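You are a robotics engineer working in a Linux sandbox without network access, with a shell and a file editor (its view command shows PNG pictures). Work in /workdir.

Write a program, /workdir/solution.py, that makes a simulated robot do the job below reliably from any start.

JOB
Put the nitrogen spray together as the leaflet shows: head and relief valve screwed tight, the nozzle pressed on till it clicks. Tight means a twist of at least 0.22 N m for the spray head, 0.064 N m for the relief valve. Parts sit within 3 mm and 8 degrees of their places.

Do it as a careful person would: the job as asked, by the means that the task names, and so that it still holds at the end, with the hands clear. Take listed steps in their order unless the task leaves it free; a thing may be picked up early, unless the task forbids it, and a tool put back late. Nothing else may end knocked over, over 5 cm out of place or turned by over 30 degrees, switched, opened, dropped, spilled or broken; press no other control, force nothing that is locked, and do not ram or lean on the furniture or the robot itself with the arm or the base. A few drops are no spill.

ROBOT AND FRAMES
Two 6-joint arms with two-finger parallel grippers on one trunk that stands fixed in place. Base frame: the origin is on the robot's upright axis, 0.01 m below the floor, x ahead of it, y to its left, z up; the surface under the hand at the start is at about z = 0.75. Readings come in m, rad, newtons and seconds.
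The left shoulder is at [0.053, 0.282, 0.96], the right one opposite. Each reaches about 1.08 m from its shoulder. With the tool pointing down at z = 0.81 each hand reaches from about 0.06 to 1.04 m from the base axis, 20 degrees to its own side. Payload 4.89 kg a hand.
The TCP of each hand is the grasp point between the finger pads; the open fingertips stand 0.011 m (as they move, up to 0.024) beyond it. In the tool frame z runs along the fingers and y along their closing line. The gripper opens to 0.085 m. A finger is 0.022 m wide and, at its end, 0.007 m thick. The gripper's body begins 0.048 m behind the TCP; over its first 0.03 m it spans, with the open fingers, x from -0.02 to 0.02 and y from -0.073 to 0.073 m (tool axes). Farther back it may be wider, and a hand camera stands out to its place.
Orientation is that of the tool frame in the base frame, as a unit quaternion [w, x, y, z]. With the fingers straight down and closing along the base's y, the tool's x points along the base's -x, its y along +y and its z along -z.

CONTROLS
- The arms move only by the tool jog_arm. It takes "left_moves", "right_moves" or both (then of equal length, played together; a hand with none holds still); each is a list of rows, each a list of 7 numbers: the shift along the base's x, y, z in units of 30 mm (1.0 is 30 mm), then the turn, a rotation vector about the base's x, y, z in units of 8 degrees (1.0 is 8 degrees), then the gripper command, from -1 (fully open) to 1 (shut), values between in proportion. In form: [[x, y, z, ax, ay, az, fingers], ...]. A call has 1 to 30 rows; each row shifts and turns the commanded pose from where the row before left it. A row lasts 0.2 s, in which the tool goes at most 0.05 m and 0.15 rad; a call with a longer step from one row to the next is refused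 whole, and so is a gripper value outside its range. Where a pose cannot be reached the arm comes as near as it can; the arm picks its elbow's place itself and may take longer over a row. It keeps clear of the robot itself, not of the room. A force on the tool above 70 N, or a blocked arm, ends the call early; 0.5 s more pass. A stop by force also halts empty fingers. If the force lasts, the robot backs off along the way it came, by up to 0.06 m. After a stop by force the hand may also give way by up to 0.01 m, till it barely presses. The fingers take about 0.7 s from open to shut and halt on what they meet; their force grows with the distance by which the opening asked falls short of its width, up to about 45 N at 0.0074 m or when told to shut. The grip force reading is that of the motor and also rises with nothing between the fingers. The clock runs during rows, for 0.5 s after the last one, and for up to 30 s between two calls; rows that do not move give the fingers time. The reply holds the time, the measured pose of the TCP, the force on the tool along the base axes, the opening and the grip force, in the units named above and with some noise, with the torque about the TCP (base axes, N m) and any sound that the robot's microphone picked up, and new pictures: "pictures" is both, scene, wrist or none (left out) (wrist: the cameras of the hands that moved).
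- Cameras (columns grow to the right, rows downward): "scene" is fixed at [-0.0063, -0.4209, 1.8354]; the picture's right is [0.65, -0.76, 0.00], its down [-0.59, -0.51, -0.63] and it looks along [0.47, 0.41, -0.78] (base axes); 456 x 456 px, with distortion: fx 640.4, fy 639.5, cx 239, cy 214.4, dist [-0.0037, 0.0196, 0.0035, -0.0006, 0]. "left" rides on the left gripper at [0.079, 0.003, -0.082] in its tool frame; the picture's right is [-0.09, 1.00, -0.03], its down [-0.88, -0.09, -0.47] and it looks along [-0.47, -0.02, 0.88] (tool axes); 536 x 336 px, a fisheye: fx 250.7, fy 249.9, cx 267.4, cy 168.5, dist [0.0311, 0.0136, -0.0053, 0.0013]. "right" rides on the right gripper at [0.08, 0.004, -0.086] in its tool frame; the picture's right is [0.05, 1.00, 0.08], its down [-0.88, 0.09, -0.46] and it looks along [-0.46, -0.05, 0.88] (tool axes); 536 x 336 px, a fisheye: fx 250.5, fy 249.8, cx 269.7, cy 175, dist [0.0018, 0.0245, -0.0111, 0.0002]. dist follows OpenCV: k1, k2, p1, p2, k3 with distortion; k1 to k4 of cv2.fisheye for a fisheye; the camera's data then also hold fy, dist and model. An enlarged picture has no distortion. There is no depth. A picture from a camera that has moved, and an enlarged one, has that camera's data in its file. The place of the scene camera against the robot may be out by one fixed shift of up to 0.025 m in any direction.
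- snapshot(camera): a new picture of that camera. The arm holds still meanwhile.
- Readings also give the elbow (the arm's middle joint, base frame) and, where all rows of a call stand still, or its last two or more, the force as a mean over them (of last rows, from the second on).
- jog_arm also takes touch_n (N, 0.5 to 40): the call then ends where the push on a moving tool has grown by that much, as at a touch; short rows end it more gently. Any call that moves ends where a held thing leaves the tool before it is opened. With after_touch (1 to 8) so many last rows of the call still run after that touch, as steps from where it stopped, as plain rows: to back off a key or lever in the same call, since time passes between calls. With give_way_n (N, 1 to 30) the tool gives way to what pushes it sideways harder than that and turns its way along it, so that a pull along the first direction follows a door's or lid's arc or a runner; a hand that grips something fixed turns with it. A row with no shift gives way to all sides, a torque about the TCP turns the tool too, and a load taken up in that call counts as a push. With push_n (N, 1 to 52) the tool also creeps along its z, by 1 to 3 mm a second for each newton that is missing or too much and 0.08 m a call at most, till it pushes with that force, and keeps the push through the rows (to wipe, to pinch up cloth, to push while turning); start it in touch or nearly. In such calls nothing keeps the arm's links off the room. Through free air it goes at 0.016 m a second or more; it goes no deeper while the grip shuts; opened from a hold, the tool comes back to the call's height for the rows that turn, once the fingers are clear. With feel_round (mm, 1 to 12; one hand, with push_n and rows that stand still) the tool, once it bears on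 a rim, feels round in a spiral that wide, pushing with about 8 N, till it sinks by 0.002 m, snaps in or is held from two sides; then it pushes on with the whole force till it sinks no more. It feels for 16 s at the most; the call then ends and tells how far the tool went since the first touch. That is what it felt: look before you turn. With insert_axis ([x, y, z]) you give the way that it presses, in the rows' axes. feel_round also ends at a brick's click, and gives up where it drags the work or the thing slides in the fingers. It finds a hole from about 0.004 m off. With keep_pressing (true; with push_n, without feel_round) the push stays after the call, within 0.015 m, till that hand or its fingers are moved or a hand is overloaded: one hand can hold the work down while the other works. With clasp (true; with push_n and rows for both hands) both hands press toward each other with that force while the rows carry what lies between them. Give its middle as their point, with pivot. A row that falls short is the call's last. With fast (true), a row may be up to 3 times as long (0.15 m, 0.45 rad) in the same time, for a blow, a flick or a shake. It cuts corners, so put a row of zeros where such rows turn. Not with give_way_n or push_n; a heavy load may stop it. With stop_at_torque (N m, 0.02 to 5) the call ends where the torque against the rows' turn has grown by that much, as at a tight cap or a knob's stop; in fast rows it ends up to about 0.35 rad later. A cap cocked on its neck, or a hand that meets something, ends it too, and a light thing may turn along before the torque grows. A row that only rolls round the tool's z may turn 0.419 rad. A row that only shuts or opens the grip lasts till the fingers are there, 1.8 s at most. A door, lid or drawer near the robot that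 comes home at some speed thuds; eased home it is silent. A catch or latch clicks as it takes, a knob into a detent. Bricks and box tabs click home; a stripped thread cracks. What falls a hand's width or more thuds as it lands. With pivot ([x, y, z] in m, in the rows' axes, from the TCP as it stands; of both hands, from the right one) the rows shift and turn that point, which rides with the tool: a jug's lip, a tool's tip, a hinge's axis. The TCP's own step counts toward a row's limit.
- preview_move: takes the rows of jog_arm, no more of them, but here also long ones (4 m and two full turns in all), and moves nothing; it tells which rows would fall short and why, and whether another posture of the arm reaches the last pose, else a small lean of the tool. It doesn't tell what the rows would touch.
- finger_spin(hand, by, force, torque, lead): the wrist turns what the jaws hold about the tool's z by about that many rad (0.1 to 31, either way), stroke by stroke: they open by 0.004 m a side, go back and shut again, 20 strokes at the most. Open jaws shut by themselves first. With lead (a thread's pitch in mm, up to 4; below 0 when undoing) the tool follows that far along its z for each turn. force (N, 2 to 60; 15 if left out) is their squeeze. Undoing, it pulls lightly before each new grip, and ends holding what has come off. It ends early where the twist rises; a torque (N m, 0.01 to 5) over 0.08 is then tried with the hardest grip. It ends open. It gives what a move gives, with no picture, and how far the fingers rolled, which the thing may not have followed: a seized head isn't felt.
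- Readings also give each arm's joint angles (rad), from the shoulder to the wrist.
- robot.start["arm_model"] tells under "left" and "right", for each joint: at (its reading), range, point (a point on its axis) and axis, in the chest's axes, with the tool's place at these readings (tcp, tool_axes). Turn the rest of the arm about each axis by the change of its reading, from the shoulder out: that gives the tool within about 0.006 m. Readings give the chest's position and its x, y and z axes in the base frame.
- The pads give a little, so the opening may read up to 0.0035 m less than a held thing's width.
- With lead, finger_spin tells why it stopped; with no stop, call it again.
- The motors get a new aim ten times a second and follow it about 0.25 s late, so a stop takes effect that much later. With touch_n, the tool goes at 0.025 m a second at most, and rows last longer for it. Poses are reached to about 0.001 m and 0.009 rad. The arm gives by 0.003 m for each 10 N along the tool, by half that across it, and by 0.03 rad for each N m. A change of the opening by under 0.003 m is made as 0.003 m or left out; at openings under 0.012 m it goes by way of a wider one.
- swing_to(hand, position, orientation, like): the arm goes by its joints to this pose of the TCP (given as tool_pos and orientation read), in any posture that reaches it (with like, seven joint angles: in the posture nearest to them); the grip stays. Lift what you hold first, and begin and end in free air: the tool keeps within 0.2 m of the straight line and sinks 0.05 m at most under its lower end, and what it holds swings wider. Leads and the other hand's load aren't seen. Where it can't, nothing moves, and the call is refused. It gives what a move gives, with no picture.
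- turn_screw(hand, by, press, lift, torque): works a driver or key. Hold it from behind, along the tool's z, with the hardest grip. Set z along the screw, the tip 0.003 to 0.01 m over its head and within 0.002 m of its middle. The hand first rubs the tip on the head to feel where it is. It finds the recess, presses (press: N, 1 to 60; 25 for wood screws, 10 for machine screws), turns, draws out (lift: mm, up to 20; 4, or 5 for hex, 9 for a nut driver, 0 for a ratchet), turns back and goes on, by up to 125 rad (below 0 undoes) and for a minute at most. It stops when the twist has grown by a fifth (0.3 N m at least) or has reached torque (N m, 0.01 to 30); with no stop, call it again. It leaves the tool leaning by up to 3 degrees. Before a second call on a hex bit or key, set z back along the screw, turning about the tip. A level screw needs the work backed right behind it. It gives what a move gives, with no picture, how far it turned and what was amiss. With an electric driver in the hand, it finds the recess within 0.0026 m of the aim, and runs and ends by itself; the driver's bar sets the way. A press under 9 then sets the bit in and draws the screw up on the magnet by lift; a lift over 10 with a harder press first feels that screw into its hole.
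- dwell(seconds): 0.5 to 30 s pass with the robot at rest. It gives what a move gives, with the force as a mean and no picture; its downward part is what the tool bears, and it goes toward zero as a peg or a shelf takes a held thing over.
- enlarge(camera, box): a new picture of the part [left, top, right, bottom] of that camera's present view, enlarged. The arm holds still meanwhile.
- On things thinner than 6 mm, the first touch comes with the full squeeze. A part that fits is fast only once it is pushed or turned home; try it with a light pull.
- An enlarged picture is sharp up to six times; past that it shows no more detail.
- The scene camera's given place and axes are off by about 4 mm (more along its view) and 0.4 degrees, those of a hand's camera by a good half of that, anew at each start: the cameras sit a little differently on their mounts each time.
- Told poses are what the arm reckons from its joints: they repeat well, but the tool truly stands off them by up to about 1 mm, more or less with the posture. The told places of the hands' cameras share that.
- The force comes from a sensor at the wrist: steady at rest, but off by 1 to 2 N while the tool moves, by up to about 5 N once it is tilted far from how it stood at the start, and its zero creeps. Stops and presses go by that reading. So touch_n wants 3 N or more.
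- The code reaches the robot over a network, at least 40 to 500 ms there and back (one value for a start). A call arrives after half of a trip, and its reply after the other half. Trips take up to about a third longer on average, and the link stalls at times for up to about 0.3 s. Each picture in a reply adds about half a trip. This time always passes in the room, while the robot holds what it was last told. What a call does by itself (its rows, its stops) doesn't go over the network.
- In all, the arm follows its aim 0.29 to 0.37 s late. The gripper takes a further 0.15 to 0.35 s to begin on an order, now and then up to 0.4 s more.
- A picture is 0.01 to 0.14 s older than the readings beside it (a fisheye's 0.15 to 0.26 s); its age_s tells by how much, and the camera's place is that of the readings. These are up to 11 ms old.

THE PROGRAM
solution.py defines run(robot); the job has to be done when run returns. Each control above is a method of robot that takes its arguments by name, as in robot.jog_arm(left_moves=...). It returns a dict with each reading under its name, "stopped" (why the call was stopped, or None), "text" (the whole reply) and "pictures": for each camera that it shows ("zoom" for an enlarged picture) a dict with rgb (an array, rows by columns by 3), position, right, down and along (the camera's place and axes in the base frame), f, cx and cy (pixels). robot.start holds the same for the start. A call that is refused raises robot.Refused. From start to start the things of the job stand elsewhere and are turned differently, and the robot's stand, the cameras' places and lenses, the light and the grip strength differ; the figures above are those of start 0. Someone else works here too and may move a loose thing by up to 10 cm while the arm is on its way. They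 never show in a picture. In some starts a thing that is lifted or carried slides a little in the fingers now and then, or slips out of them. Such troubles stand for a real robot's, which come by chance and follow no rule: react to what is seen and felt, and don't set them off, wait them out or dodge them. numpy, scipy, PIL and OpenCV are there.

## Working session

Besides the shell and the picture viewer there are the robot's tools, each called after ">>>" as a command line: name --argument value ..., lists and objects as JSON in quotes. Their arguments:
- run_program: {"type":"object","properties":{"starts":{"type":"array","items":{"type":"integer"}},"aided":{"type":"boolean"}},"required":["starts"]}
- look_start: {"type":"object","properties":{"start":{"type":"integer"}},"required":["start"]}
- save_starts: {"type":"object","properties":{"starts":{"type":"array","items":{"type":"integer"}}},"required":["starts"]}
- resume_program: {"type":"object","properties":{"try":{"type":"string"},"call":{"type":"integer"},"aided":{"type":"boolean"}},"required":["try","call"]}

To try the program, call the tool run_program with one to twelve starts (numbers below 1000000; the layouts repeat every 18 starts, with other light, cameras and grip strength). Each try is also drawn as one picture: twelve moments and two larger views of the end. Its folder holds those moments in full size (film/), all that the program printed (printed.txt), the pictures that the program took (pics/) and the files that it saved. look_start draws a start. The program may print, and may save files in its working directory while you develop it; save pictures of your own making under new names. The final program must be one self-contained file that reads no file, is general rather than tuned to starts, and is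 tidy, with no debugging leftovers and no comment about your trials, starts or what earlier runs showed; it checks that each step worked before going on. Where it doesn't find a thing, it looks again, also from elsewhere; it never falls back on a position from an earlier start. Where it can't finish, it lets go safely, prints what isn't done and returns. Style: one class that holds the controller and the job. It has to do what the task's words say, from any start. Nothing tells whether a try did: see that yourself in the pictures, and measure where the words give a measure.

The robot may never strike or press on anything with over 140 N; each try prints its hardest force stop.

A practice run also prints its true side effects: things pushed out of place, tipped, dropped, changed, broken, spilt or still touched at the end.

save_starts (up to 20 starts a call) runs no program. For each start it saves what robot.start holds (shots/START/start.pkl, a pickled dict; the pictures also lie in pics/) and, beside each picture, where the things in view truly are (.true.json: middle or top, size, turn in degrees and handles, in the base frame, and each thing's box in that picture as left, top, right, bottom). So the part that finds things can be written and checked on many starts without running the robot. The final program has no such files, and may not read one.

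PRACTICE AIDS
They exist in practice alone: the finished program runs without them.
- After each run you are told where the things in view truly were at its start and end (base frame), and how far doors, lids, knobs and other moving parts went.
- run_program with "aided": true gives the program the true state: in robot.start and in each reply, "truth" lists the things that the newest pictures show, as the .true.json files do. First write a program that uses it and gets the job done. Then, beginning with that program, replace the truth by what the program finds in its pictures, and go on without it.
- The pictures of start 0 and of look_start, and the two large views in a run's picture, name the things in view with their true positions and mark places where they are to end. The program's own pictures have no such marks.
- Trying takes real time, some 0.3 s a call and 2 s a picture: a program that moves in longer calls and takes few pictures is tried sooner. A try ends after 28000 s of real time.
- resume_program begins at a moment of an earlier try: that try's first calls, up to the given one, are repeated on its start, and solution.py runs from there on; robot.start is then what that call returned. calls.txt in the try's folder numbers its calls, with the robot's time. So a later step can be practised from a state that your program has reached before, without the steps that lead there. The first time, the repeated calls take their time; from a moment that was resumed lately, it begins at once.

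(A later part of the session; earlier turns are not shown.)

```bash
cd /workdir/dev; cat m5.py m9.py; cat t12.py; cat mk.sh
```

```text
    # ---------------------------------------------------------------- screwing and pressing

    def crown(self, name):
        """Tool pose that grips a seated part from above, and the openings at which it holds and clears it."""
        width, front, opening = self.metres(THINGS[name].crown)
        pose = self.poses[name]
        return pose_of(pose[:3, 3] + (front + finger_length(width)) * Z, axes_of(-Z, pose[:3, 0])), width, opening

    def strokes(self, name, hand, count, first=0.0):
        """So many grips evenly round a seated part, and how far each can be turned back and on: 0 if barred."""
        pose, _, opening = self.crown(name)
        poses = spun(pose, first + angles(72))
        order = np.argsort(self.posture(hand, poses).roll)
        room = np.min([self.elbow_room(hand, shifted(poses[order], lift * Z), opening, [name])
                       for lift in (0, 0.045)], axis=0)
        barred = np.flatnonzero(np.pad(room <= 0, 1, constant_values=True)) - 1
        places = np.argsort(order)[::72 // count]
        back = places - barred[np.searchsorted(barred, places, "right") - 1] - 1
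        on = barred[np.searchsorted(barred, places)] - places - 1
        return poses[::72 // count], *radians(5) * np.maximum([back, on], 0)

    def take_hold(self, name, hand, pose, readings=1):
        """Grips a seated part from above; gives the tool's load just before, or None if it did not get the part."""
        _, width, opening = self.crown(name)
        hold = inv(self.poses[name]) @ pose
        if norm((self.tool(hand) - pose)[:3, 3]) < 0.006:
            there = not self.move(hand, pose, rest=4)
        else:
            there = self.hover(hand, pose, opening, 0.04)
        if (there and self.track_canister([self.zoom(hand, self.poses[name][:3, 3], 0.1)])
                and self.lower_to(hand, self.poses[name] @ hold)):
            free = self.load(hand, readings)
            if self.close_on(hand, width):
                return free
        return None

    def turn_with(self, name, hand, before):
        """Notes that a seated part has turned with the tool since that stood at the given pose."""
        turn = np.diff(self.posture(hand, np.array([before, self.tool(hand)])).roll)[0]
        pitch = self.metres(THINGS[name].thread.pitch) if name != "nozzle" else 0
        sunk = min(pitch * turn / (2 * pi), (self.poses[name] - self.seat(name, "home"))[2, 3])
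        self.note(name, shifted(spun(self.poses[name], -turn), -sunk * Z))
        self.count_as_fitted(name)

    def run_down(self, hand, thread, angle, free):
        """Turns the gripped part briskly; tells whether it met resistance."""
        rows = int(angle / radians(5)) + 1
        for steps in np.array_split(np.full(rows, angle / rows), rows // 24 + 1):
            stopped = self.follow(hand, spun(self.tool(hand), np.cumsum([0, 0, 0, *steps])), rest=3,
                                  push_n=thread.push, stop_at_torque=thread.snug)
            if stopped or self.load(hand).torque - free.torque > thread.snug + 0.04:
                return True
        return False

    def tighten(self, hand, thread, angle, free, wanted):
        """Turns the gripped part in small steps till it bears the torque wanted; gives the most that it surely bore."""
        self.follow(hand, [], rest=5, push_n=thread.final_push)
        torques, borne = [0, 0], 0
        for _ in range(int(angle / TIGHTENING_STEP)):
            self.follow(hand, [spun(self.tool(hand), TIGHTENING_STEP)], rest=0, push_n=thread.final_push)
            torques.append(self.load(hand).torque - free.torque)
            borne = max(borne, torques[-1] - TORQUE_NOISE, np.mean(torques[-3:]) - TORQUE_NOISE / 2)
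            if borne > wanted:
                break
        return borne

    def screw(self, name):
        """Turns a seated part down, stroke by stroke, till it is tight; tells whether it got tight.

        The hand bears down all the while, so that the canister's foot does not turn on the board.
        """
        thread, grips = THINGS[name].thread, (2, pi / 2) if name == "head" else (72,)
        hand = max(self.nearer_first(self.poses[name][:3, 3]),
                   key=lambda hand: min(self.strokes(name, hand, 72)[2].max(), 5))
        snug, tight, wanted = False, False, thread.firm
        for _ in range(16):
            poses, _, room = self.strokes(name, hand, *grips)
            if room.max() < radians(20):
                raise RuntimeError(f"there is no room to turn the {name}")
            free = self.take_hold(name, hand, poses[room.argmax()], 6 if snug else 1)
            if not free:
                break
            before = self.tool(hand)
            if snug:
                borne = self.tighten(hand, thread, min(room.max(), 12 * TIGHTENING_STEP), free, wanted)
                snug, tight, wanted = borne > thread.tight / 3, borne > wanted, max(0.85 * wanted, 1.2 * thread.tight)
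            else:
                snug = self.run_down(hand, thread, room.max(), free)
            self.turn_with(name, hand, before)
            self.ease(hand, free)
            self.grip(hand, self.crown(name)[2])
            if tight:
                break
        self.let_go(hand, self.crown(name)[2])
        return tight

    def press(self, name):
        """Turns the seated nozzle to point away from the valve and presses it on; tells whether it clicked."""
        wanted = wrap(bearing(self.poses[name][:3, 0]) - bearing(self.seat(name, "home")[:3, 0]))
        choices = [(abs(turn - wanted) + 0.2 * rank + 0.02 * self.effort(hand, [pose])[0], hand, pose, turn)
                   for rank, hand in enumerate(self.nearer_first(self.poses[name][:3, 3]))
                   for pose, back, on in zip(*self.strokes(name, hand, 2)) if back + on
                   for turn in [np.clip(wanted, -back, on)]]
        if not choices:
            raise RuntimeError(f"there is no room to press the {name} on")
        _, hand, pose, turn = min(choices, key=lambda choice: choice[0])
        free = self.take_hold(name, hand, pose)
        if free:
            before = self.tool(hand)
            self.move(hand, spun(before, turn), step=0.012, push_n=8)
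            self.turn_with(name, hand, before)
            for push in (20, 35, 52):
                self.follow(hand, [], rest=8, push_n=push)
                if "snap" in self.news:
                    break
            self.note(name, shifted(self.poses[name], (self.tool(hand) - before)[2, 3] * Z))
            self.ease(hand, free)
        self.let_go(hand, self.crown(name)[2])
        return "snap" in self.news

    # ---------------------------------------------------------------- the job

    def is_home(self, name):
        turn = turn_between(self.poses[name], self.seat(name, "home"))[2] if name == "nozzle" else 0
        return name in self.solids and self.is_seated(name, "home") and abs(turn) < radians(4)

    def fit_part(self, name):
        """Sets a part on its seat, fastens it if it has to be, and sees that it is home."""
        fasten = {"head": self.screw, "valve": self.screw, "nozzle": self.press}.get(name)
        for _ in range(4):
            self.mount(name)
            if not fasten:
                return
            fast = fasten(name)
            self.count_as_fitted(name, False)
            self.look_again(name)
            if fast and self.is_home(name):
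                self.count_as_fitted(name)
                return
        raise RuntimeError(f"the {name} did not go home")

    def clear_hands(self):
        for hand in HANDS:
            if self.arms[hand].held:
                self.put_down(hand)
            elif self.arms[hand].opening == 0:
                self.let_go(hand)
        for hand in HANDS:
            self.make_room(hand)
            if not self.park(OTHER[hand]):
                self.rise(OTHER[hand], 0.1, touch_n=8)

    def assemble(self):
        to_do = list(PARTS)
        try:
            self.survey()
            self.draw_canister_near()
            while to_do:
                self.fit_part(to_do[0])
                print(f"The {to_do.pop(0)} is in place.")
        except Exception as trouble:
            print(f"Stopped: {trouble}. Not done: {', '.join(to_do)}.")
        self.clear_hands()


def run(robot):
    SprayAssembly(robot).assemble()

class Undo(Debug):
    def rel(s,hand,a,b):
        s.zoom(hand,s.poses['head'][:3,3],.3); return int(np.degrees(wrap(radians(s.T[NAMES[a]]['yaw']-s.T[NAMES[b]]['yaw']))).round())
    def undo(s,name,step,push,count,grips,under):
        C=[(min(b,1)+.1*min(o,.2)-.01*k,h,p) for k,h in enumerate(s.nearer_first(s.poses[name][:3,3])) for g in grips for p,b,o in zip(*s.strokes(name,h,*g))]
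        if name=='head':
            pose,w,op=s.crown(name); P=spun(pose,radians([35,145,215,325]))
            C=[(min(r,.004)*100+min(sl,.6)-.01*k,h,p) for k,h in enumerate(s.nearer_first(pose[:3,3])) for p,r,sl in zip(P,np.minimum(s.elbow_room(h,P,op),s.elbow_room(h,spun(P,-.4),op,PARTS)),s.posture(h,P).slack)]
        _,hand,pose=max(C,key=lambda c:c[0])
        free=s.take_hold(name,hand,pose,8)
        if not free: s.p('UNDO no hold',name); s.let_go(hand,s.crown(name)[2]); return
        r0=s.rel(hand,name,under); s.follow(hand,[],rest=5,push_n=push); t0=s.tool(hand); out=[]
        for k in range(count):
            s.follow(hand,[spun(s.tool(hand),radians(step))],rest=0,push_n=push)
            out.append('%.0f'%(-100*(s.load(hand).torque-free.torque)))
            if k%4==3: out.append('(%d)'%(s.rel(hand,name,under)-r0))
        s.p('UNDO',name,' '.join(out),mm((s.tool(hand)-t0)[:3,3])); s.ease(hand,free); s.let_go(hand,s.crown(name)[2])
    def fit_part(s,n):
        if n=='head': s.tr('canister')
        super().fit_part(n)
        if n=='nozzle':
            s.undo('valve',-2,11,8,[(72,)],'head')
            THINGS['head'].crown=(55,24,72); s.undo('head',-1.5,30,20,[(2,)],'canister')
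def run(robot):
    s=Undo(robot)
    s.assemble()
    s.p('END cpu %.0f'%time.process_time())
#!/bin/bash
cd /workdir; cat dev/m[0-8].py dev/dbg.py - > solution.py; python3 -m py_compile solution.py
```

>>> run_program --starts '[72,73,74,75,76,77,78,79,80,81,82,83]' --aided true

```text
start 72: the program ran to its end; ended at 1260 s after 603 calls; force stops 0; side effects: cryo head was turned back after it was tightened; picture: runs/054_start72/film.png
truly, at the start (base frame, m): sealing ring middle [0.613, 0.172, 0.768], turned -94.0 degrees; dip tube middle [0.736, 0.024, 0.765], turned -65.0 degrees; spray head middle [0.711, -0.143, 0.785], turned 67.0 degrees; relief valve middle [0.562, -0.084, 0.766], turned -128.0 degrees; spray nozzle middle [0.539, -0.177, 0.762], turned -11.0 degrees; red lead middle [0.518, -0.483, 0.753]; blue lead middle [0.59, -0.515, 0.753]; red plug middle [0.535, -0.591, 0.756], turned 163.0 degrees; red plug middle [0.491, -0.588, 0.756], turned 154.0 degrees; spray canister middle [0.61, 0.028, 0.818], turned -95.0 degrees; blue plug middle [0.674, -0.594, 0.756], turned 82.0 degrees; blue plug middle [0.555, -0.633, 0.756], turned 8.0 degrees; nitrogen spray board middle [0.649, 0.025, 0.804], turned -95.0 degrees
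truly, at the end (base frame, m): sealing ring middle [0.607, 0.03, 0.864], turned -110.0 degrees; dip tube middle [0.607, 0.03, 0.838], turned 78.0 degrees; spray head middle [0.611, 0.027, 0.894], turned -129.0 degrees; relief valve middle [0.618, 0.044, 0.923], turned 151.0 degrees; spray nozzle middle [0.586, 0.005, 0.936], turned -130.0 degrees; red plug middle [0.535, -0.591, 0.756], turned 163.0 degrees; red plug middle [0.491, -0.588, 0.756], turned 154.0 degrees; blue lead middle [0.59, -0.515, 0.753]; blue plug middle [0.555, -0.633, 0.756], turned 8.0 degrees; red lead middle [0.518, -0.483, 0.753]; yellow plug middle [0.554, 0.649, 0.756], turned 34.0 degrees; yellow lead middle [0.64, 0.584, 0.756]; blue plug middle [0.674, -0.594, 0.756], turned 82.0 degrees; black lead middle [0.679, 0.562, 0.753]; yellow plug middle [0.592, 0.701, 0.756], turned 30.0 degrees; black plug middle [0.652, 0.672, 0.756], turned 179.0 degrees
The ring is in place.
The tube is in place.
The head is in place.
The valve is in place.
The nozzle is in place.

start 73: the program ran to its end; ended at 1196 s after 568 calls; force stops 0; side effects: cryo head was turned back after it was tightened; picture: runs/054_start73/film.png
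truly, at the start (base frame, m): sealing ring middle [0.61, 0.147, 0.751], turned -96.0 degrees; dip tube middle [0.711, 0.182, 0.75], turned -170.0 degrees; spray head middle [0.738, -0.026, 0.767], turned -54.0 degrees; relief valve middle [0.516, 0.036, 0.742], turned 8.0 degrees; spray nozzle middle [0.661, -0.179, 0.745], turned 153.0 degrees; spray canister middle [0.624, 0.007, 0.798], turned -87.0 degrees; nitrogen spray board middle [0.662, 0.009, 0.785], turned -87.0 degrees; black lead middle [0.644, 0.521, 0.736]
truly, at the end (base frame, m): sealing ring middle [0.626, 0.003, 0.842], turned -117.0 degrees; dip tube middle [0.626, 0.004, 0.817], turned -25.0 degrees; spray head middle [0.628, 0.009, 0.871], turned -25.0 degrees; relief valve middle [0.61, 0.011, 0.899], turned 21.0 degrees; spray nozzle middle [0.654, -0.009, 0.911], turned -27.0 degrees; yellow lead middle [0.563, 0.567, 0.736]; red plug middle [0.565, -0.629, 0.74], turned 164.0 degrees; yellow plug middle [0.468, 0.626, 0.74], turned 49.0 degrees; black plug middle [0.63, 0.618, 0.74], turned 145.0 degrees; black lead middle [0.644, 0.521, 0.736]; red lead middle [0.466, -0.607, 0.736]; red plug middle [0.56, -0.67, 0.74], turned 125.0 degrees; black plug middle [0.649, 0.629, 0.74], turned 47.0 degrees; yellow plug middle [0.534, 0.689, 0.74], turned 16.0 degrees; blue plug middle [0.664, -0.614, 0.74], turned 44.0 degrees; blue lead middle [0.681, -0.508, 0.736]
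The ring is in place.
The tube is in place.
The head is in place.
The valve is in place.
The nozzle is in place.

start 74: the program ran to its end; ended at 991 s after 514 calls; force stops 0; side effects: cryo head was turned back after it was tightened; picture: runs/054_start74/film.png
truly, at the start (base frame, m): sealing ring middle [0.76, -0.053, 0.764], turned 87.0 degrees; dip tube middle [0.591, -0.068, 0.759], turned 57.0 degrees; spray head middle [0.632, 0.172, 0.78], turned 5.0 degrees; relief valve middle [0.783, 0.358, 0.755], turned -14.0 degrees; spray nozzle middle [0.844, 0.189, 0.751], turned -120.0 degrees; nitrogen spray leaflet middle [0.448, 0.04, 0.87], turned 87.0 degrees; spray canister middle [0.74, 0.083, 0.811], turned 92.0 degrees; nitrogen spray board middle [0.703, 0.082, 0.798], turned 92.0 degrees; blue lead middle [0.588, 0.58, 0.75]; blue plug middle [0.692, 0.644, 0.753], turned 142.0 degrees; red lead middle [0.767, 0.602, 0.75]
truly, at the end (base frame, m): sealing ring middle [0.745, 0.083, 0.855], turned 84.0 degrees; dip tube middle [0.744, 0.082, 0.83], turned -107.0 degrees; spray head middle [0.743, 0.087, 0.883], turned 17.0 degrees; relief valve middle [0.728, 0.077, 0.91], turned -19.0 degrees; spray nozzle middle [0.774, 0.091, 0.922], turned 17.0 degrees; blue lead middle [0.588, 0.58, 0.75]; blue plug middle [0.601, 0.684, 0.753], turned 132.0 degrees; blue plug middle [0.692, 0.644, 0.753], turned 142.0 degrees; black lead middle [0.704, -0.476, 0.75]; black plug middle [0.745, -0.58, 0.753], turned 8.0 degrees; red lead middle [0.767, 0.602, 0.75]; black plug middle [0.783, -0.541, 0.753], turned 7.0 degrees; red plug middle [0.74, 0.707, 0.753], turned -35.0 degrees; yellow lead middle [0.787, -0.467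, 0.75]
The ring is in place.
The tube is in place.
The head is in place.
The valve is in place.
The nozzle is in place.

start 75: the program ran to its end; ended at 1076 s after 529 calls; force stops 0; side effects: cryo head was turned back after it was tightened; picture: runs/054_start75/film.png
truly, at the start (base frame, m): sealing ring middle [0.799, -0.15, 0.761], turned -81.0 degrees; dip tube middle [0.666, -0.052, 0.756], turned 89.0 degrees; spray head middle [0.724, 0.184, 0.778], turned -153.0 degrees; relief valve middle [0.816, 0.156, 0.759], turned 38.0 degrees; spray nozzle middle [0.812, 0.207, 0.755], turned -130.0 degrees; nitrogen spray leaflet middle [0.477, -0.071, 0.874], turned 94.0 degrees; spray canister middle [0.783, -0.005, 0.811], turned 94.0 degrees; nitrogen spray board middle [0.744, -0.007, 0.797], turned 94.0 degrees
truly, at the end (base frame, m): sealing ring middle [0.79, 0.001, 0.858], turned -92.0 degrees; dip tube middle [0.79, 0.0, 0.831], turned -117.0 degrees; spray head middle [0.794, -0.001, 0.888], turned -104.0 degrees; relief valve middle [0.794, 0.018, 0.917], turned 30.0 degrees; spray nozzle middle [0.781, -0.032, 0.93], turned -105.0 degrees; blue plug middle [0.7, 0.558, 0.749], turned 177.0 degrees; blue plug middle [0.752, 0.573, 0.749], turned -164.0 degrees; blue lead middle [0.724, 0.46, 0.745]; black plug middle [0.772, -0.571, 0.749], turned -8.0 degrees; red plug middle [0.767, 0.619, 0.749], turned -31.0 degrees
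The ring is in place.
The tube is in place.
The head is in place.
The valve is in place.
The nozzle is in place.

start 76: the program ran to its end; ended at 1186 s after 571 calls; force stops 0; side effects: cryo head was turned back after it was tightened; picture: runs/054_start76/film.png
truly, at the start (base frame, m): sealing ring middle [0.82, -0.159, 0.755], turned 95.0 degrees; dip tube middle [0.636, 0.037, 0.754], turned 18.0 degrees; spray head middle [0.666, 0.147, 0.771], turned 159.0 degrees; relief valve middle [0.866, 0.072, 0.746], turned 170.0 degrees; spray nozzle middle [0.78, -0.109, 0.749], turned 30.0 degrees; nitrogen spray leaflet middle [0.461, -0.088, 0.87], turned 103.0 degrees; spray canister middle [0.783, -0.028, 0.801], turned 101.0 degrees; nitrogen spray board middle [0.746, -0.036, 0.789], turned 101.0 degrees; blue lead middle [0.667, 0.446, 0.741]
truly, at the end (base frame, m): sealing ring middle [0.788, -0.028, 0.845], turned 68.0 degrees; dip tube middle [0.79, -0.03, 0.82], turned 107.0 degrees; spray head middle [0.785, -0.027, 0.873], turned 67.0 degrees; relief valve middle [0.783, -0.045, 0.9], turned -159.0 degrees; spray nozzle middle [0.801, -0.001, 0.912], turned 68.0 degrees; blue plug middle [0.605, 0.525, 0.744], turned -117.0 degrees; blue plug middle [0.64, 0.557, 0.744], turned -31.0 degrees; red plug middle [0.686, 0.587, 0.744], turned -33.0 degrees; blue lead middle [0.667, 0.446, 0.741]; red plug middle [0.729, 0.596, 0.744], turned -37.0 degrees; red lead middle [0.729, 0.488, 0.741]
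The ring is in place.
The tube is in place.
The head is in place.
The valve is in place.
The nozzle is in place.

start 77: the program ran to its end; ended at 1178 s after 574 calls; force stops 0; side effects: cryo head was turned back after it was tightened; picture: runs/054_start77/film.png
truly, at the start (base frame, m): sealing ring middle [0.787, -0.023, 0.76], turned -77.0 degrees; dip tube middle [0.654, 0.0, 0.755], turned -82.0 degrees; spray head middle [0.618, 0.205, 0.776], turned -23.0 degrees; relief valve middle [0.745, 0.205, 0.758], turned -111.0 degrees; spray nozzle middle [0.871, 0.106, 0.746], turned -3.0 degrees; nitrogen spray leaflet middle [0.453, 0.094, 0.872], turned 88.0 degrees; blue lead middle [0.624, 0.615, 0.745]; spray canister middle [0.763, 0.116, 0.808], turned 95.0 degrees; red lead middle [0.767, 0.636, 0.745]; blue plug middle [0.701, 0.695, 0.749], turned 164.0 degrees
truly, at the end (base frame, m): sealing ring middle [0.77, 0.117, 0.853], turned -71.0 degrees; dip tube middle [0.771, 0.117, 0.827], turned 129.0 degrees; spray head middle [0.775, 0.115, 0.882], turned -108.0 degrees; relief valve middle [0.776, 0.133, 0.91], turned 66.0 degrees; spray nozzle middle [0.761, 0.086, 0.923], turned -108.0 degrees; blue lead middle [0.624, 0.615, 0.745]; blue plug middle [0.599, 0.737, 0.749], turned -23.0 degrees; black plug middle [0.757, -0.508, 0.749], turned 3.0 degrees; blue plug middle [0.701, 0.695, 0.749], turned 164.0 degrees; black plug middle [0.784, -0.521, 0.749], turned -11.0 degrees; red lead middle [0.767, 0.636, 0.745]
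The ring is in place.
The tube is in place.
The head is in place.
The valve is in place.
The nozzle is in place.

start 78: the program ran to its end; ended at 1250 s after 585 calls; force stops 0; side effects: cryo head was turned back after it was tightened; picture: runs/054_start78/film.png
truly, at the start (base frame, m): sealing ring middle [0.649, 0.136, 0.763], turned 104.0 degrees; dip tube middle [0.828, 0.028, 0.758], turned -30.0 degrees; spray head middle [0.768, 0.101, 0.78], turned -56.0 degrees; relief valve middle [0.706, -0.052, 0.762], turned 159.0 degrees; spray nozzle middle [0.615, -0.172, 0.75], turned -141.0 degrees; spray canister middle [0.692, 0.003, 0.81], turned -77.0 degrees; yellow lead middle [0.472, 0.469, 0.749]; nitrogen spray board middle [0.728, 0.012, 0.797], turned -77.0 degrees
truly, at the end (base frame, m): sealing ring middle [0.699, 0.002, 0.854], turned 84.0 degrees; dip tube middle [0.701, 0.002, 0.829], turned -6.0 degrees; spray head middle [0.705, 0.0, 0.882], turned -117.0 degrees; relief valve middle [0.708, 0.017, 0.91], turned -48.0 degrees; spray nozzle middle [0.687, -0.025, 0.922], turned -117.0 degrees; black plug middle [0.53, 0.606, 0.753], turned -146.0 degrees; yellow plug middle [0.491, 0.574, 0.753], turned 13.0 degrees; black lead middle [0.624, 0.554, 0.749]; black plug middle [0.57, 0.644, 0.753], turned -129.0 degrees; yellow plug middle [0.435, 0.589, 0.753], turned 124.0 degrees; yellow lead middle [0.472, 0.469, 0.749]; red lead middle [0.764, -0.511, 0.749]; red plug middle [0.767, -0.619, 0.753], turned 130.0 degrees
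The ring is in place.
The tube is in place.
The head is in place.
The valve is in place.
The nozzle is in place.

start 79: the program ran to its end; ended at 1102 s after 527 calls; force stops 0; side effects: cryo head was turned back after it was tightened; picture: runs/054_start79/film.png
truly, at the start (base frame, m): sealing ring middle [0.784, -0.191, 0.751], turned -78.0 degrees; dip tube middle [0.687, -0.105, 0.751], turned -128.0 degrees; spray head middle [0.651, 0.12, 0.769], turned -106.0 degrees; relief valve middle [0.86, -0.029, 0.742], turned 106.0 degrees; spray nozzle middle [0.768, 0.08, 0.745], turned -84.0 degrees; blue lead middle [0.679, 0.502, 0.736]; red lead middle [0.777, 0.474, 0.736]; nitrogen spray leaflet middle [0.475, 0.025, 0.866], turned 91.0 degrees
truly, at the end (base frame, m): sealing ring middle [0.779, -0.044, 0.848], turned -81.0 degrees; dip tube middle [0.778, -0.043, 0.822], turned 165.0 degrees; spray head middle [0.776, -0.048, 0.879], turned 155.0 degrees; relief valve middle [0.795, -0.051, 0.908], turned -70.0 degrees; spray nozzle middle [0.748, -0.029, 0.921], turned 155.0 degrees; blue plug middle [0.639, 0.599, 0.74], turned -173.0 degrees; blue lead middle [0.679, 0.502, 0.736]; blue plug middle [0.713, 0.616, 0.74], turned -166.0 degrees; red plug middle [0.748, 0.578, 0.74], turned -35.0 degrees; black plug middle [0.717, -0.687, 0.74], turned -41.0 degrees
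The ring is in place.
The tube is in place.
The head is in place.
The valve is in place.
The nozzle is in place.

start 80: the program ran to its end; ended at 930 s after 489 calls; force stops 0; side effects: cryo head was turned back after it was tightened; picture: runs/054_start80/film.png
truly, at the start (base frame, m): sealing ring middle [0.774, 0.039, 0.761], turned -77.0 degrees; dip tube middle [0.64, 0.372, 0.76], turned 115.0 degrees; spray head middle [0.635, 0.303, 0.778], turned 172.0 degrees; relief valve middle [0.731, 0.303, 0.759], turned -123.0 degrees; spray nozzle middle [0.718, 0.248, 0.755], turned 172.0 degrees; nitrogen spray leaflet middle [0.473, 0.092, 0.874], turned 96.0 degrees; blue lead middle [0.592, 0.653, 0.745]; spray canister middle [0.74, 0.179, 0.811], turned 99.0 degrees; nitrogen spray board middle [0.701, 0.172, 0.797], turned 99.0 degrees; blue plug middle [0.638, 0.749, 0.749], turned -42.0 degrees; blue plug middle [0.588, 0.763, 0.749], turned -172.0 degrees; red lead middle [0.737, 0.728, 0.745]
truly, at the end (base frame, m): sealing ring middle [0.745, 0.182, 0.857], turned -67.0 degrees; dip tube middle [0.745, 0.182, 0.831], turned -66.0 degrees; spray head middle [0.748, 0.177, 0.888], turned -148.0 degrees; relief valve middle [0.76, 0.191, 0.917], turned -15.0 degrees; spray nozzle middle [0.717, 0.164, 0.93], turned -147.0 degrees; blue lead middle [0.592, 0.653, 0.745]; blue plug middle [0.588, 0.763, 0.749], turned -172.0 degrees; blue plug middle [0.638, 0.749, 0.749], turned -42.0 degrees
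The ring is in place.
The tube is in place.
The head is in place.
The valve is in place.
The nozzle is in place.

start 81: the program ran to its end; ended at 1525 s after 677 calls; force stops 0; side effects: none; picture: runs/054_start81/film.png
truly, at the start (base frame, m): sealing ring middle [0.658, 0.146, 0.758], turned -50.0 degrees; dip tube middle [0.858, -0.066, 0.753], turned -109.0 degrees; spray head middle [0.77, 0.05, 0.775], turned -16.0 degrees; relief valve middle [0.578, 0.061, 0.749], turned 93.0 degrees; spray nozzle middle [0.693, -0.162, 0.752], turned 81.0 degrees; spray canister middle [0.697, 0.014, 0.806], turned -78.0 degrees; black lead middle [0.619, 0.526, 0.743]; yellow lead middle [0.516, 0.492, 0.744]
truly, at the end (base frame, m): sealing ring middle [0.705, 0.014, 0.85], turned -72.0 degrees; dip tube middle [0.705, 0.013, 0.825], turned 25.0 degrees; spray head middle [0.71, 0.014, 0.879], turned -80.0 degrees; relief valve middle [0.702, 0.03, 0.907], turned -143.0 degrees; spray nozzle middle [0.962, -0.047, 0.745], turned 20.0 degrees; yellow plug middle [0.526, 0.569, 0.747], turned -175.0 degrees; yellow plug middle [0.516, 0.616, 0.747], turned -15.0 degrees; black plug middle [0.575, 0.622, 0.747], turned 170.0 degrees; yellow lead middle [0.516, 0.492, 0.744]; black lead middle [0.619, 0.526, 0.743]; black plug middle [0.618, 0.632, 0.747], turned 171.0 degrees; red plug middle [0.762, -0.609, 0.747], turned 127.0 degrees; red lead middle [0.761, -0.502, 0.743]
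The ring is in place.
The tube is in place.
The head is in place.
The valve is in place.
Stopped: the nozzle was not found. Not done: nozzle.

start 82: the program ran to its end; ended at 1262 s after 579 calls; force stops 0; side effects: cryo head was turned back after it was tightened; picture: runs/054_start82/film.png
truly, at the start (base frame, m): sealing ring middle [0.81, -0.178, 0.766], turned 97.0 degrees; dip tube middle [0.646, -0.121, 0.762], turned 49.0 degrees; spray head middle [0.667, -0.044, 0.783], turned -161.0 degrees; relief valve middle [0.824, 0.177, 0.764], turned -22.0 degrees; spray nozzle middle [0.876, 0.019, 0.752], turned 176.0 degrees; nitrogen spray leaflet middle [0.485, -0.063, 0.874], turned 94.0 degrees
truly, at the end (base frame, m): sealing ring middle [0.79, -0.037, 0.86], turned 99.0 degrees; dip tube middle [0.79, -0.036, 0.834], turned 22.0 degrees; spray head middle [0.793, -0.032, 0.889], turned -35.0 degrees; relief valve middle [0.776, -0.026, 0.917], turned -119.0 degrees; spray nozzle middle [0.816, -0.055, 0.93], turned -35.0 degrees; blue plug middle [0.663, 0.551, 0.754], turned -158.0 degrees; blue plug middle [0.678, 0.597, 0.754], turned -150.0 degrees; blue lead middle [0.732, 0.497, 0.754]; red plug middle [0.749, 0.584, 0.755], turned -43.0 degrees; black plug middle [0.739, -0.656, 0.755], turned -6.0 degrees; black lead middle [0.762, -0.541, 0.751]; red plug middle [0.793, 0.588, 0.755], turned -46.0 degrees; red lead middle [0.781, 0.481, 0.751]
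The ring is in place.
The tube is in place.
The head is in place.
The valve is in place.
The nozzle is in place.

start 83: the program ran to its end; ended at 1152 s after 514 calls; force stops 0; side effects: cryo head was turned back after it was tightened; picture: runs/054_start83/film.png
truly, at the start (base frame, m): sealing ring middle [0.733, -0.243, 0.751], turned -102.0 degrees; dip tube middle [0.553, -0.11, 0.743], turned 155.0 degrees; spray head middle [0.638, 0.048, 0.769], turned 45.0 degrees; relief valve middle [0.839, 0.032, 0.742], turned 66.0 degrees; spray nozzle middle [0.716, 0.024, 0.745], turned 55.0 degrees; nitrogen spray leaflet middle [0.429, -0.069, 0.864], turned 88.0 degrees; spray canister middle [0.739, -0.097, 0.801], turned 83.0 degrees; nitrogen spray board middle [0.699, -0.092, 0.788], turned 83.0 degrees; blue lead middle [0.752, 0.466, 0.736]; red lead middle [0.849, 0.41, 0.736]
truly, at the end (base frame, m): sealing ring middle [0.745, -0.097, 0.848], turned -91.0 degrees; dip tube middle [0.745, -0.097, 0.822], turned -164.0 degrees; spray head middle [0.747, -0.092, 0.878], turned -37.0 degrees; relief valve middle [0.73, -0.086, 0.908], turned -34.0 degrees; spray nozzle middle [0.77, -0.117, 0.92], turned -39.0 degrees; black lead middle [0.56, -0.646, 0.736]; black plug middle [0.67, -0.645, 0.739], turned 62.0 degrees; black plug middle [0.628, -0.737, 0.739], turned -3.0 degrees; blue lead middle [0.752, 0.466, 0.736]; blue plug middle [0.78, 0.569, 0.739], turned 160.0 degrees; yellow lead middle [0.759, -0.646, 0.736]
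The ring is in place.
The tube is in place.
The head is in place.
The valve is in place.
The nozzle is in place.
```

```bash
cd /workdir; for s in 72 73 74 75 76 77 78 79 80 81 82 83; do echo "== $s"; grep -h 'tighten\|UNDO\|STOP\|crack' runs/054_start$s/log.txt | cut -c1-220 | head -14; grep -h "TRUE.*canister" runs/054_start$s/log.txt | cut -c1-160| head -3; done
```

```text
== 72
 238  511s   tighten 0.792 zero -0.002 4 55 52 83 4deg F [-3.4, 4.4, 45.0] [1.2 -0.6 -3.0]
 257  551s STOP stopped in row 8 (left hand): the held thing left the tool; the commanded pose is now the measured one
 411  906s   tighten 0.105 zero 0.012 -1 7 7 8 10 10 8 13 13 12 18deg F [0.6, -2.4, 11.0] [-0.3 -0.1 -0.1]
 436  957s STOP stopped in row 26 (left hand): the held thing left the tool; the commanded pose is now the measured one
 555 1201s UNDO valve 9 10 9 7 (2) 4 9 9 8 (7) [0.2 -0.4 -0.4]
 599 1249s UNDO head 16 20 16 15 (4) 10 10 7 6 (10) 6 7 5 7 (16) 6 5 3 6 (21) 6 7 7 5 (27) [1.0 -1.0 -0.3]
 151  326s   TRUE canister [0.61, 0.028, 0.818] yaw -95.0 tilt 0 [0.758, 0.877]|
 248  528s   TRUE canister [0.609, 0.029, 0.818] yaw -97.0 tilt 0 [0.758, 0.877]| head [0.611, 0.025, 0.894] yaw -158.0 tilt 0 [0.867, 0.922]|
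 421  921s   TRUE canister [0.61, 0.03, 0.818] yaw -99.0 tilt 0 [0.758, 0.877]| head [0.612, 0.025, 0.894] yaw -160.0 tilt 0 [0.867, 0.922]| valve [0.627, 0.036
== 73
  81  195s STOP stopped in row 6 (left hand): the held thing left the tool; the commanded pose is now the measured one
 154  338s STOP stopped in row 6 (left hand): the held thing left the tool; the commanded pose is now the measured one
 191  423s STOP stopped in row 7 (right hand): the held thing left the tool; the commanded pose is now the measured one
 301  675s   tighten 0.780 zero -0.010 -18 56 66 59 82 6deg F [-3.6, 2.1, 44.3] [1.2 0.0 -2.7]
 319  712s STOP stopped in row 14 (left hand): the held thing left the tool; the commanded pose is now the measured one
 429  975s   tighten 0.152 zero -0.002 -3 6 1 7 10 11 10 13 19 15deg F [-0.3, 0.5, 11.4] [1.1 -0.6 -1.0]
 520 1136s UNDO valve 11 12 11 12 (6) 11 10 10 9 (13) [-0.2 -0.3 -0.1]
 564 1186s UNDO head 29 23 20 17 (3) 13 11 8 7 (8) 7 6 5 5 (16) 6 4 5 7 (25) 6 6 6 6 (31) [0.9 -0.6 -8.8]
 146  322s   TRUE canister [0.624, 0.007, 0.798] yaw -87.0 tilt 0 [0.741, 0.855]|
 311  693s   TRUE canister [0.623, 0.006, 0.798] yaw -94.0 tilt 0 [0.741, 0.855]| head [0.627, 0.009, 0.871] yaw -59.0 tilt 0 [0.845, 0.898]|
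 439  990s   TRUE canister [0.624, 0.005, 0.798] yaw -98.0 tilt 0 [0.741, 0.855]| head [0.628, 0.008, 0.871] yaw -63.0 tilt 0 [0.845, 0.898]| valve [0.616, 0.02
== 74
 251  535s   tighten 0.850 zero 0.000 8 25 40 52 64 74 89 10deg F [-4.8, 0.6, 45.8] [1.0 -0.2 -3.1]
 363  782s   tighten 0.103 zero -0.020 2 2 8 8 9 13 13 11 10 12 11 10 11 24deg F [0.4, 1.8, 11.0] [0.5 -0.2 -0.6]
 379  799s   tighten 0.172 zero -0.022 0 21 2deg F [-1.3, -0.1, 9.8] [0.0 -0.1 -0.1]
 467  937s UNDO valve 12 11 14 12 (7) 7 9 9 11 (15) [0.2 -0.4 0.0]
 510  980s UNDO head 7 -13 -17 -28 (0) -20 36 30 24 (3) 17 13 13 12 (8) 7 6 6 7 (15) 7 7 6 6 (21) [0.8 0.1 -8.2]
 160  343s   TRUE canister [0.74, 0.083, 0.811] yaw 92.0 tilt 0 [0.754, 0.867]|
 261  554s   TRUE canister [0.741, 0.084, 0.811] yaw 85.0 tilt 0 [0.754, 0.867]| head [0.741, 0.089, 0.883] yaw -3.0 tilt 0 [0.857, 0.909]|
 389  813s   TRUE canister [0.743, 0.083, 0.811] yaw 82.0 tilt 0 [0.754, 0.867]| head [0.744, 0.088, 0.883] yaw -6.0 tilt 0 [0.857, 0.909]| valve [0.727, 0.085,
== 75
 269  597s   tighten 0.777 zero -0.007 -2 49 66 82 4deg F [-4.4, -2.0, 45.1] [0.6 0.3 -1.7]
 373  831s   tighten 0.078 zero 0.005 -6 8 8 10 10 10 10 6 4 5 4 4 5 24deg F [0.4, -1.6, 12.0] [0.3 0.0 -1.1]
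 391  852s   tighten 0.140 zero 0.010 4 10 11 10 10 18 9deg F [-2.0, 0.4, 10.1] [0.0 -0.5 -0.1]
 481 1016s UNDO valve 12 12 11 10 (5) 13 8 10 8 (7) [0.1 -0.1 -0.5]
 524 1063s UNDO head 26 22 18 14 (5) 12 9 7 8 (11) 7 7 8 7 (17) 7 5 7 7 (23) 7 7 7 8 (29) [1.1 -0.6 -0.8]
 167  374s   TRUE canister [0.783, -0.005, 0.811] yaw 94.0 tilt 0 [0.75, 0.871]|
 279  613s   TRUE canister [0.786, -0.001, 0.811] yaw 91.0 tilt 0 [0.75, 0.871]| head [0.79, -0.004, 0.888] yaw -132.0 tilt 0 [0.86, 0.916]|
 401  867s   TRUE canister [0.788, 0.001, 0.811] yaw 87.0 tilt 0 [0.75, 0.871]| head [0.791, -0.003, 0.888] yaw -136.0 tilt 0 [0.86, 0.916]| valve [0.801, 0.013
== 76
 236  516s   tighten 0.757 zero -0.007 -1 57 74 80 4deg F [-6.1, -2.2, 43.8] [1.0 0.7 -2.1]
 256  549s STOP stopped in row 6 (right hand): the held thing left the tool; the commanded pose is now the measured one
 379  853s   tighten 0.110 zero -0.010 1 10 11 12 14 13 10deg F [-2.7, -0.5, 10.6] [0.3 0.4 -0.2]
 399  894s STOP stopped in row 19 (left hand): the held thing left the tool; the commanded pose is now the measured one
 522 1127s UNDO valve 11 12 13 11 (6) 12 11 10 9 (15) [0.2 -0.4 0.0]
 567 1176s UNDO head 14 -6 -6 -17 (0) -4 21 25 16 (2) 14 12 11 8 (8) 6 7 6 5 (14) 7 6 7 9 (19) [0.8 0.8 -8.7]
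 141  308s   TRUE canister [0.783, -0.028, 0.801] yaw 101.0 tilt 0 [0.745, 0.857]|
 247  534s   TRUE canister [0.786, -0.029, 0.801] yaw 96.0 tilt 0 [0.745, 0.857]| head [0.782, -0.026, 0.873] yaw 45.0 tilt 0 [0.847, 0.899]|
 389  866s   TRUE canister [0.788, -0.029, 0.801] yaw 95.0 tilt 0 [0.745, 0.857]| head [0.785, -0.026, 0.873] yaw 44.0 tilt 0 [0.847, 0.899]| valve [0.776, -0.0
== 77
 275  616s   tighten 0.770 zero -0.040 2 30 48 41 51 55 67 81 12deg F [-2.5, 2.1, 44.3] [2.4 -0.1 -2.6]
 424  939s   tighten 0.122 zero -0.052 0 0 9 9 10 11 12 11 11 16 17deg F [-2.1, 0.2, 12.2] [0.8 0.1 -0.4]
 527 1120s UNDO valve 8 12 12 12 (7) 10 12 10 10 (13) [0.2 -0.6 0.2]
 570 1167s UNDO head 39 49 32 52 (1) 43 50 51 41 (2) 36 37 28 25 (7) 19 15 12 10 (13) 8 6 5 7 (18) [1.7 -0.9 -2.3]
 152  362s   TRUE canister [0.763, 0.116, 0.808] yaw 95.0 tilt 0 [0.75, 0.866]|
 285  633s   TRUE canister [0.768, 0.115, 0.808] yaw 87.0 tilt 0 [0.75, 0.866]| head [0.771, 0.112, 0.882] yaw -131.0 tilt 0 [0.855, 0.909]|
 434  954s   TRUE canister [0.769, 0.118, 0.808] yaw 79.0 tilt 0 [0.75, 0.866]| head [0.772, 0.115, 0.882] yaw -140.0 tilt 0 [0.855, 0.909]| valve [0.782, 0.13,
== 78
  92  226s STOP stopped in row 9 (left hand): the held thing left the tool; the commanded pose is now the measured one
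 109  262s STOP stopped in row 6 (left hand): the held thing left the tool; the commanded pose is now the measured one
 146  354s STOP stopped in row 7 (right hand): the held thing left the tool; the commanded pose is now the measured one
 320  738s   tighten 0.773 zero -0.013 -1 46 43 66 68 75 75 81 12deg F [-1.1, 1.9, 44.2] [2.3 -0.4 -1.9]
 431 1004s   tighten 0.075 zero 0.025 -0 6 8 6 6 8 8 6 6 8 10 8 11 24deg F [0.0, -0.2, 11.3] [0.3 -0.6 -1.0]
 450 1028s   tighten 0.113 zero 0.027 -1 9 11 8 12 10 15 11deg F [0.2, -0.9, 11.3] [0.4 -0.1 -0.2]
 538 1189s UNDO valve 12 8 10 10 (6) 10 9 9 8 (12) [0.1 -0.7 0.1]
 581 1239s UNDO head 21 21 23 20 (3) 22 16 13 13 (8) 9 7 5 6 (15) 5 6 6 6 (22) 7 7 6 6 (28) [1.3 -1.2 -8.5]
 209  489s   TRUE canister [0.692, 0.003, 0.81] yaw -77.0 tilt 0 [0.754, 0.866]|
 330  756s   TRUE canister [0.696, 0.003, 0.81] yaw -86.0 tilt 0 [0.754, 0.866]| head [0.698, -0.001, 0.882] yaw -148.0 tilt 0 [0.856, 0.908]|
 460 1043s   TRUE canister [0.699, 0.005, 0.81] yaw -93.0 tilt 0 [0.754, 0.866]| head [0.701, 0.001, 0.882] yaw -155.0 tilt 0 [0.856, 0.908]| valve [0.714, 0.01
== 79
 251  558s   tighten 0.815 zero 0.015 6 56 72 66 64 72 78 86 12deg F [-2.5, 4.2, 43.7] [2.0 2.8 -2.9]
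 377  853s   tighten 0.143 zero 0.037 6 11 12 11 12 11 13 18 13deg F [-1.2, -0.1, 10.4] [-0.3 0.7 0.1]
 395  884s STOP stopped in row 6 (right hand): the held thing left the tool; the commanded pose is now the measured one
 478 1038s UNDO valve 7 7 10 13 (1) 10 11 12 11 (7) [0.4 0.1 -0.5]
 523 1091s UNDO head 29 30 26 18 (4) 16 13 10 7 (10) 8 8 8 6 (16) 7 7 8 6 (22) 7 5 6 6 (28) [1.1 0.1 -7.2]
 158  351s   TRUE canister [0.768, -0.045, 0.801] yaw 94.0 tilt 0 [0.741, 0.862]|
 262  577s   TRUE canister [0.773, -0.045, 0.801] yaw 81.0 tilt 0 [0.741, 0.862]| head [0.769, -0.048, 0.879] yaw 127.0 tilt 0 [0.851, 0.907]|
 387  869s   TRUE canister [0.776, -0.043, 0.801] yaw 76.0 tilt 0 [0.741, 0.862]| head [0.772, -0.046, 0.879] yaw 122.0 tilt 0 [0.851, 0.907]| valve [0.786, -0.
== 80
 231  482s   tighten 0.938 zero 0.012 4 45 71 98 4deg F [-5.1, 0.2, 45.5] [0.6 -0.1 -2.6]
 350  744s   tighten 0.153 zero 0.007 2 6 6 5 7 6 8 7 12 7 10 9 19 23deg F [-1.2, 0.0, 9.9] [0.6 -0.1 -0.2]
 441  876s UNDO valve 12 12 12 10 (8) 10 10 8 8 (15) [0.0 0.3 -0.1]
 485  921s UNDO head 26 23 21 18 (4) 13 12 10 6 (10) 7 6 7 7 (15) 7 8 7 8 (22) 7 7 6 7 (32) [1.4 -0.2 -8.9]
 135  284s   TRUE canister [0.74, 0.179, 0.811] yaw 99.0 tilt 0 [0.75, 0.871]|
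 241  499s   TRUE canister [0.743, 0.178, 0.811] yaw 97.0 tilt 0 [0.75, 0.871]| head [0.743, 0.173, 0.888] yaw 179.0 tilt 0 [0.86, 0.916]|
 360  759s   TRUE canister [0.743, 0.183, 0.811] yaw 93.0 tilt 0 [0.75, 0.871]| head [0.743, 0.177, 0.888] yaw 175.0 tilt 0 [0.86, 0.916]| valve [0.761, 0.181, 
== 81
 252  577s   tighten 0.782 zero -0.002 1 57 63 63 74 62 67 76 82 14deg F [-1.7, 4.1, 45.0] [3.8 0.1 -2.1]
 352  806s   tighten 0.130 zero 0.020 2 6 5 6 8 11 11 9 13 17 18deg F [0.6, 0.9, 9.1] [0.9 -0.2 -0.5]
 373  844s STOP stopped in row 10 (right hand): the held thing left the tool; the commanded pose is now the measured one
 425  946s STOP stopped in row 6 (right hand): the held thing left the tool; the commanded pose is now the measured one
 503 1138s STOP stopped in row 1 (right hand): the held thing left the tool; the commanded pose is now the measured one
 163  380s   TRUE canister [0.697, 0.014, 0.806] yaw -78.0 tilt 0 [0.748, 0.863]|
 262  593s   TRUE canister [0.704, 0.013, 0.806] yaw -90.0 tilt 0 [0.748, 0.863]| head [0.708, 0.014, 0.879] yaw -79.0 tilt 0 [0.853, 0.906]|
 363  821s   TRUE canister [0.705, 0.013, 0.806] yaw -91.0 tilt 0 [0.748, 0.863]| head [0.71, 0.014, 0.879] yaw -80.0 tilt 0 [0.853, 0.906]| valve [0.702, 0.03,
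== 82
 238  569s   tighten 0.802 zero -0.002 -6 23 35 44 59 72 84 10deg F [-3.9, 0.1, 44.9] [0.5 1.2 -2.4]
 258  611s STOP stopped in row 5 (left hand): the held thing left the tool; the commanded pose is now the measured one
 314  727s STOP stopped in row 5 (left hand): the held thing left the tool; the commanded pose is now the measured one
 419  982s   tighten 0.190 zero 0.000 1 8 7 10 10 9 12 11 11 11 23 19deg F [0.1, 0.2, 11.2] [0.3 0.6 -0.3]
 528 1195s UNDO valve 4 9 11 11 (2) 11 10 11 10 (9) [0.2 -0.1 -0.5]
 575 1251s UNDO head 25 27 21 17 (4) 16 11 8 7 (11) 4 4 5 5 (19) 5 5 5 4 (25) 4 5 5 7 (31) [1.8 0.5 -8.6]
 162  394s   TRUE canister [0.782, -0.039, 0.814] yaw 95.0 tilt 0 [0.756, 0.873]|
 249  588s   TRUE canister [0.786, -0.037, 0.814] yaw 88.0 tilt 0 [0.756, 0.873]| head [0.79, -0.035, 0.889] yaw -66.0 tilt 0 [0.862, 0.916]|
 429  998s   TRUE canister [0.787, -0.036, 0.814] yaw 84.0 tilt 0 [0.756, 0.873]| head [0.792, -0.035, 0.889] yaw -70.0 tilt 0 [0.862, 0.916]| valve [0.781, -0.
== 83
 236  548s   tighten 0.925 zero -0.005 -0 36 50 70 72 96 8deg F [-5.4, -1.8, 44.9] [0.8 1.5 -2.5]
 358  876s   tighten 0.108 zero -0.012 3 10 6 9 12 13 13 12deg F [-2.6, -1.3, 11.1] [0.4 0.6 -0.3]
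 467 1096s UNDO valve 10 11 9 8 (0) 4 5 10 13 (1) [-0.1 -0.1 -0.9]
 510 1141s UNDO head 35 26 20 16 (5) 12 10 7 6 (11) 7 7 6 7 (17) 7 7 7 7 (23) 8 7 7 7 (29) [1.1 0.4 -1.2]
 153  349s   TRUE canister [0.738, -0.097, 0.801] yaw 83.0 tilt 0 [0.741, 0.861]|
 246  566s   TRUE canister [0.742, -0.095, 0.801] yaw 77.0 tilt 0 [0.741, 0.861]| head [0.747, -0.093, 0.878] yaw -66.0 tilt 0 [0.85, 0.906]|
 368  891s   TRUE canister [0.745, -0.097, 0.801] yaw 73.0 tilt 0 [0.741, 0.861]| head [0.75, -0.095, 0.878] yaw -70.0 tilt 0 [0.85, 0.906]| valve [0.739, -0.08
```

```bash
cd /workdir; grep -n "nozzle" runs/054_start81/log.txt | cut -c1-200 | tail -70
```

```text
5:  55  139s 03_inspect_nozzle True m 0.77 alt 0.00 at [ 0.669 -0.172  0.755] ax [ 0.99 -0.15 -0.03] err [0.6 0.5 0.2] tilt 90
67: 372  842s 37_pick_nozzle True right tilt 35 cam -0.8 open 30 m 0.59 moved [0.5 -0.7 0.0] w 0.0125 48.1
70: 375  848s put down nozzle [ 0.6952 -0.1163  0.8807]
71: 381  859s 38_inspect_nozzle False m 0.06 alt 0.00 at [ 0.695 -0.115  0.883] ax [0.72 0.69 0.1 ] err [47.6 -19.5 142.8] tilt 84
73: 401  904s 40_inspect_nozzle True m 0.75 alt 0.00 at [ 0.635 -0.088  0.747] ax [0.29 0.95 0.09] err [0.5 0.4 -0.5] tilt 84
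74: 408  917s 41_pick_nozzle True right tilt 24 cam -0.9 open 20 m 0.78 moved [-0.2 0.6 0.0] w 0.0115 47.4
75: 412  927s 42_aim_nozzle None can [0.74, 0.78, 0.82] [0.0 -0.9] -0.0 part [0.73] [0.6 0.1 0.3] 1.8deg
76: 416  934s 43_aim_nozzle None can [0.59, 0.75, 0.81] [0.5 0.4] 0.1 part [0.57, 0.61] [-0.8 0.3 1.0] 4.7deg
78: 425  946s   touch nozzle [-0.4 -0.0 -1.1]
79: 434  966s 44_inspect_nozzle False m 0.07 alt 0.00 at [ 0.706 -0.003  0.903] ax [ 0.09 -0.02  1.  ] err [-203.6 -22.6 168.5] tilt 111
82: 481 1077s 47_inspect_nozzle True m 0.85 alt 0.00 at [0.904 0.029 0.753] ax [ 0.21 -0.91 -0.36] err [0.0 0.0 0.2] tilt 111
83: 481 1077s DISLODGE nozzle
84: 487 1100s   shove nozzle from h=2.4 z=[ 0.5   0.42 -0.76] [0.8874 0.0361 0.7682] yaw -74.6 F [0.1, -0.7, 0.2] T [0.02, 0.02, 0.04] w 0.0 39.1
87: 497 1120s 49_inspect_nozzle True m 0.84 alt 0.00 at [ 0.917 -0.018  0.753] ax [ 0.2  -0.91 -0.36] err [0.5 -0.5 0.8] tilt 111
88: 497 1120s DISLODGE nozzle
93: 509 1153s   shove nozzle from h=2.6 z=[ 0.49  0.42 -0.76] [ 0.9004 -0.0115  0.7684] yaw -74.7 F [0.7, -0.6, -0.6] T [0.06, 0.03, 0.09] w 0.0 38.7
96: 518 1172s 51_inspect_nozzle False m 0.00 alt 0.00 at [ 0.927 -0.055  0.753] ax [ 0.2  -0.91 -0.36] err [-21.8 -30.7 10.9] tilt 90
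98: 538 1215s 53_inspect_nozzle False m 0.33 alt 0.25 at [ 0.911 -0.44   0.742] ax [-0.33 -0.94 -0.08] err [-61.4 -414.3 9.7] tilt 90
99: 544 1229s 54_inspect_nozzle False m 0.39 alt 0.20 at [ 0.872 -0.419  0.742] ax [0.69 0.73 0.02] err [-64.5 -365.4 -1.3] tilt 90
100: 550 1241s 55_inspect_nozzle False m 0.39 alt 0.30 at [ 0.843 -0.474  0.745] ax [-0.51 -0.85  0.1 ] err [-140.1 -440.1 11.0] tilt 90
102: 570 1287s 57_inspect_nozzle False nothing near [ 0.9333 -0.0469  0.7683]
104: 590 1333s 59_inspect_nozzle False nothing near [ 0.9288 -0.0363  0.7711]
105: 596 1342s 60_inspect_nozzle False nothing near [ 0.9105 -0.0316  0.7997]
107: 616 1387s 62_inspect_nozzle False m 0.46 alt 0.39 at [ 0.812 -0.54   0.748] ax [-0.39 -0.92 -0.04] err [-163.5 -512.4 15.7] tilt 90
108: 622 1398s 63_inspect_nozzle False m 0.44 alt 0.00 at [ 0.858 -0.57   0.748] ax [-0.35 -0.94 -0.02] err [-101.8 -547.7 12.5] tilt 90
109: 628 1413s 64_inspect_nozzle False nothing near [ 0.9298 -0.0372  0.7704]
112: 662 1494s 67_inspect_nozzle False nothing near [ 0.9252 -0.0514  0.7622]
113: 668 1505s 68_inspect_nozzle False nothing near [ 0.9495 -0.013   0.8124]
114: 674 1515s 69_inspect_nozzle False nothing near [ 0.9055 -0.0715  0.7815]
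```

```bash
cd /workdir; for r in 048_start68 049_start70 050_start68 051_start68 052_start68 053_start68; do echo "== $r"; head -3 runs/$r/calls.txt | cut -c1-150; cat runs/$r/log.txt 2>/dev/null | cut -c1-260 | head -30; done
```

```text
== 048_start68
1 1.8 s jog_arm
2 3.8 s jog_arm
3 3.9 s enlarge
== 049_start70
1 1.6 s jog_arm
2 3.2 s jog_arm
3 3.4 s enlarge
== 050_start68
1 1.8 s jog_arm
2 3.8 s jog_arm
3 3.9 s enlarge
== 051_start68
1 1.8 s jog_arm
2 3.8 s jog_arm
3 3.9 s enlarge
== 052_start68
1 1.8 s jog_arm
2 3.8 s jog_arm
3 3.9 s enlarge
== 053_start68
1 1.8 s jog_arm
2 3.8 s jog_arm
3 3.9 s enlarge
```

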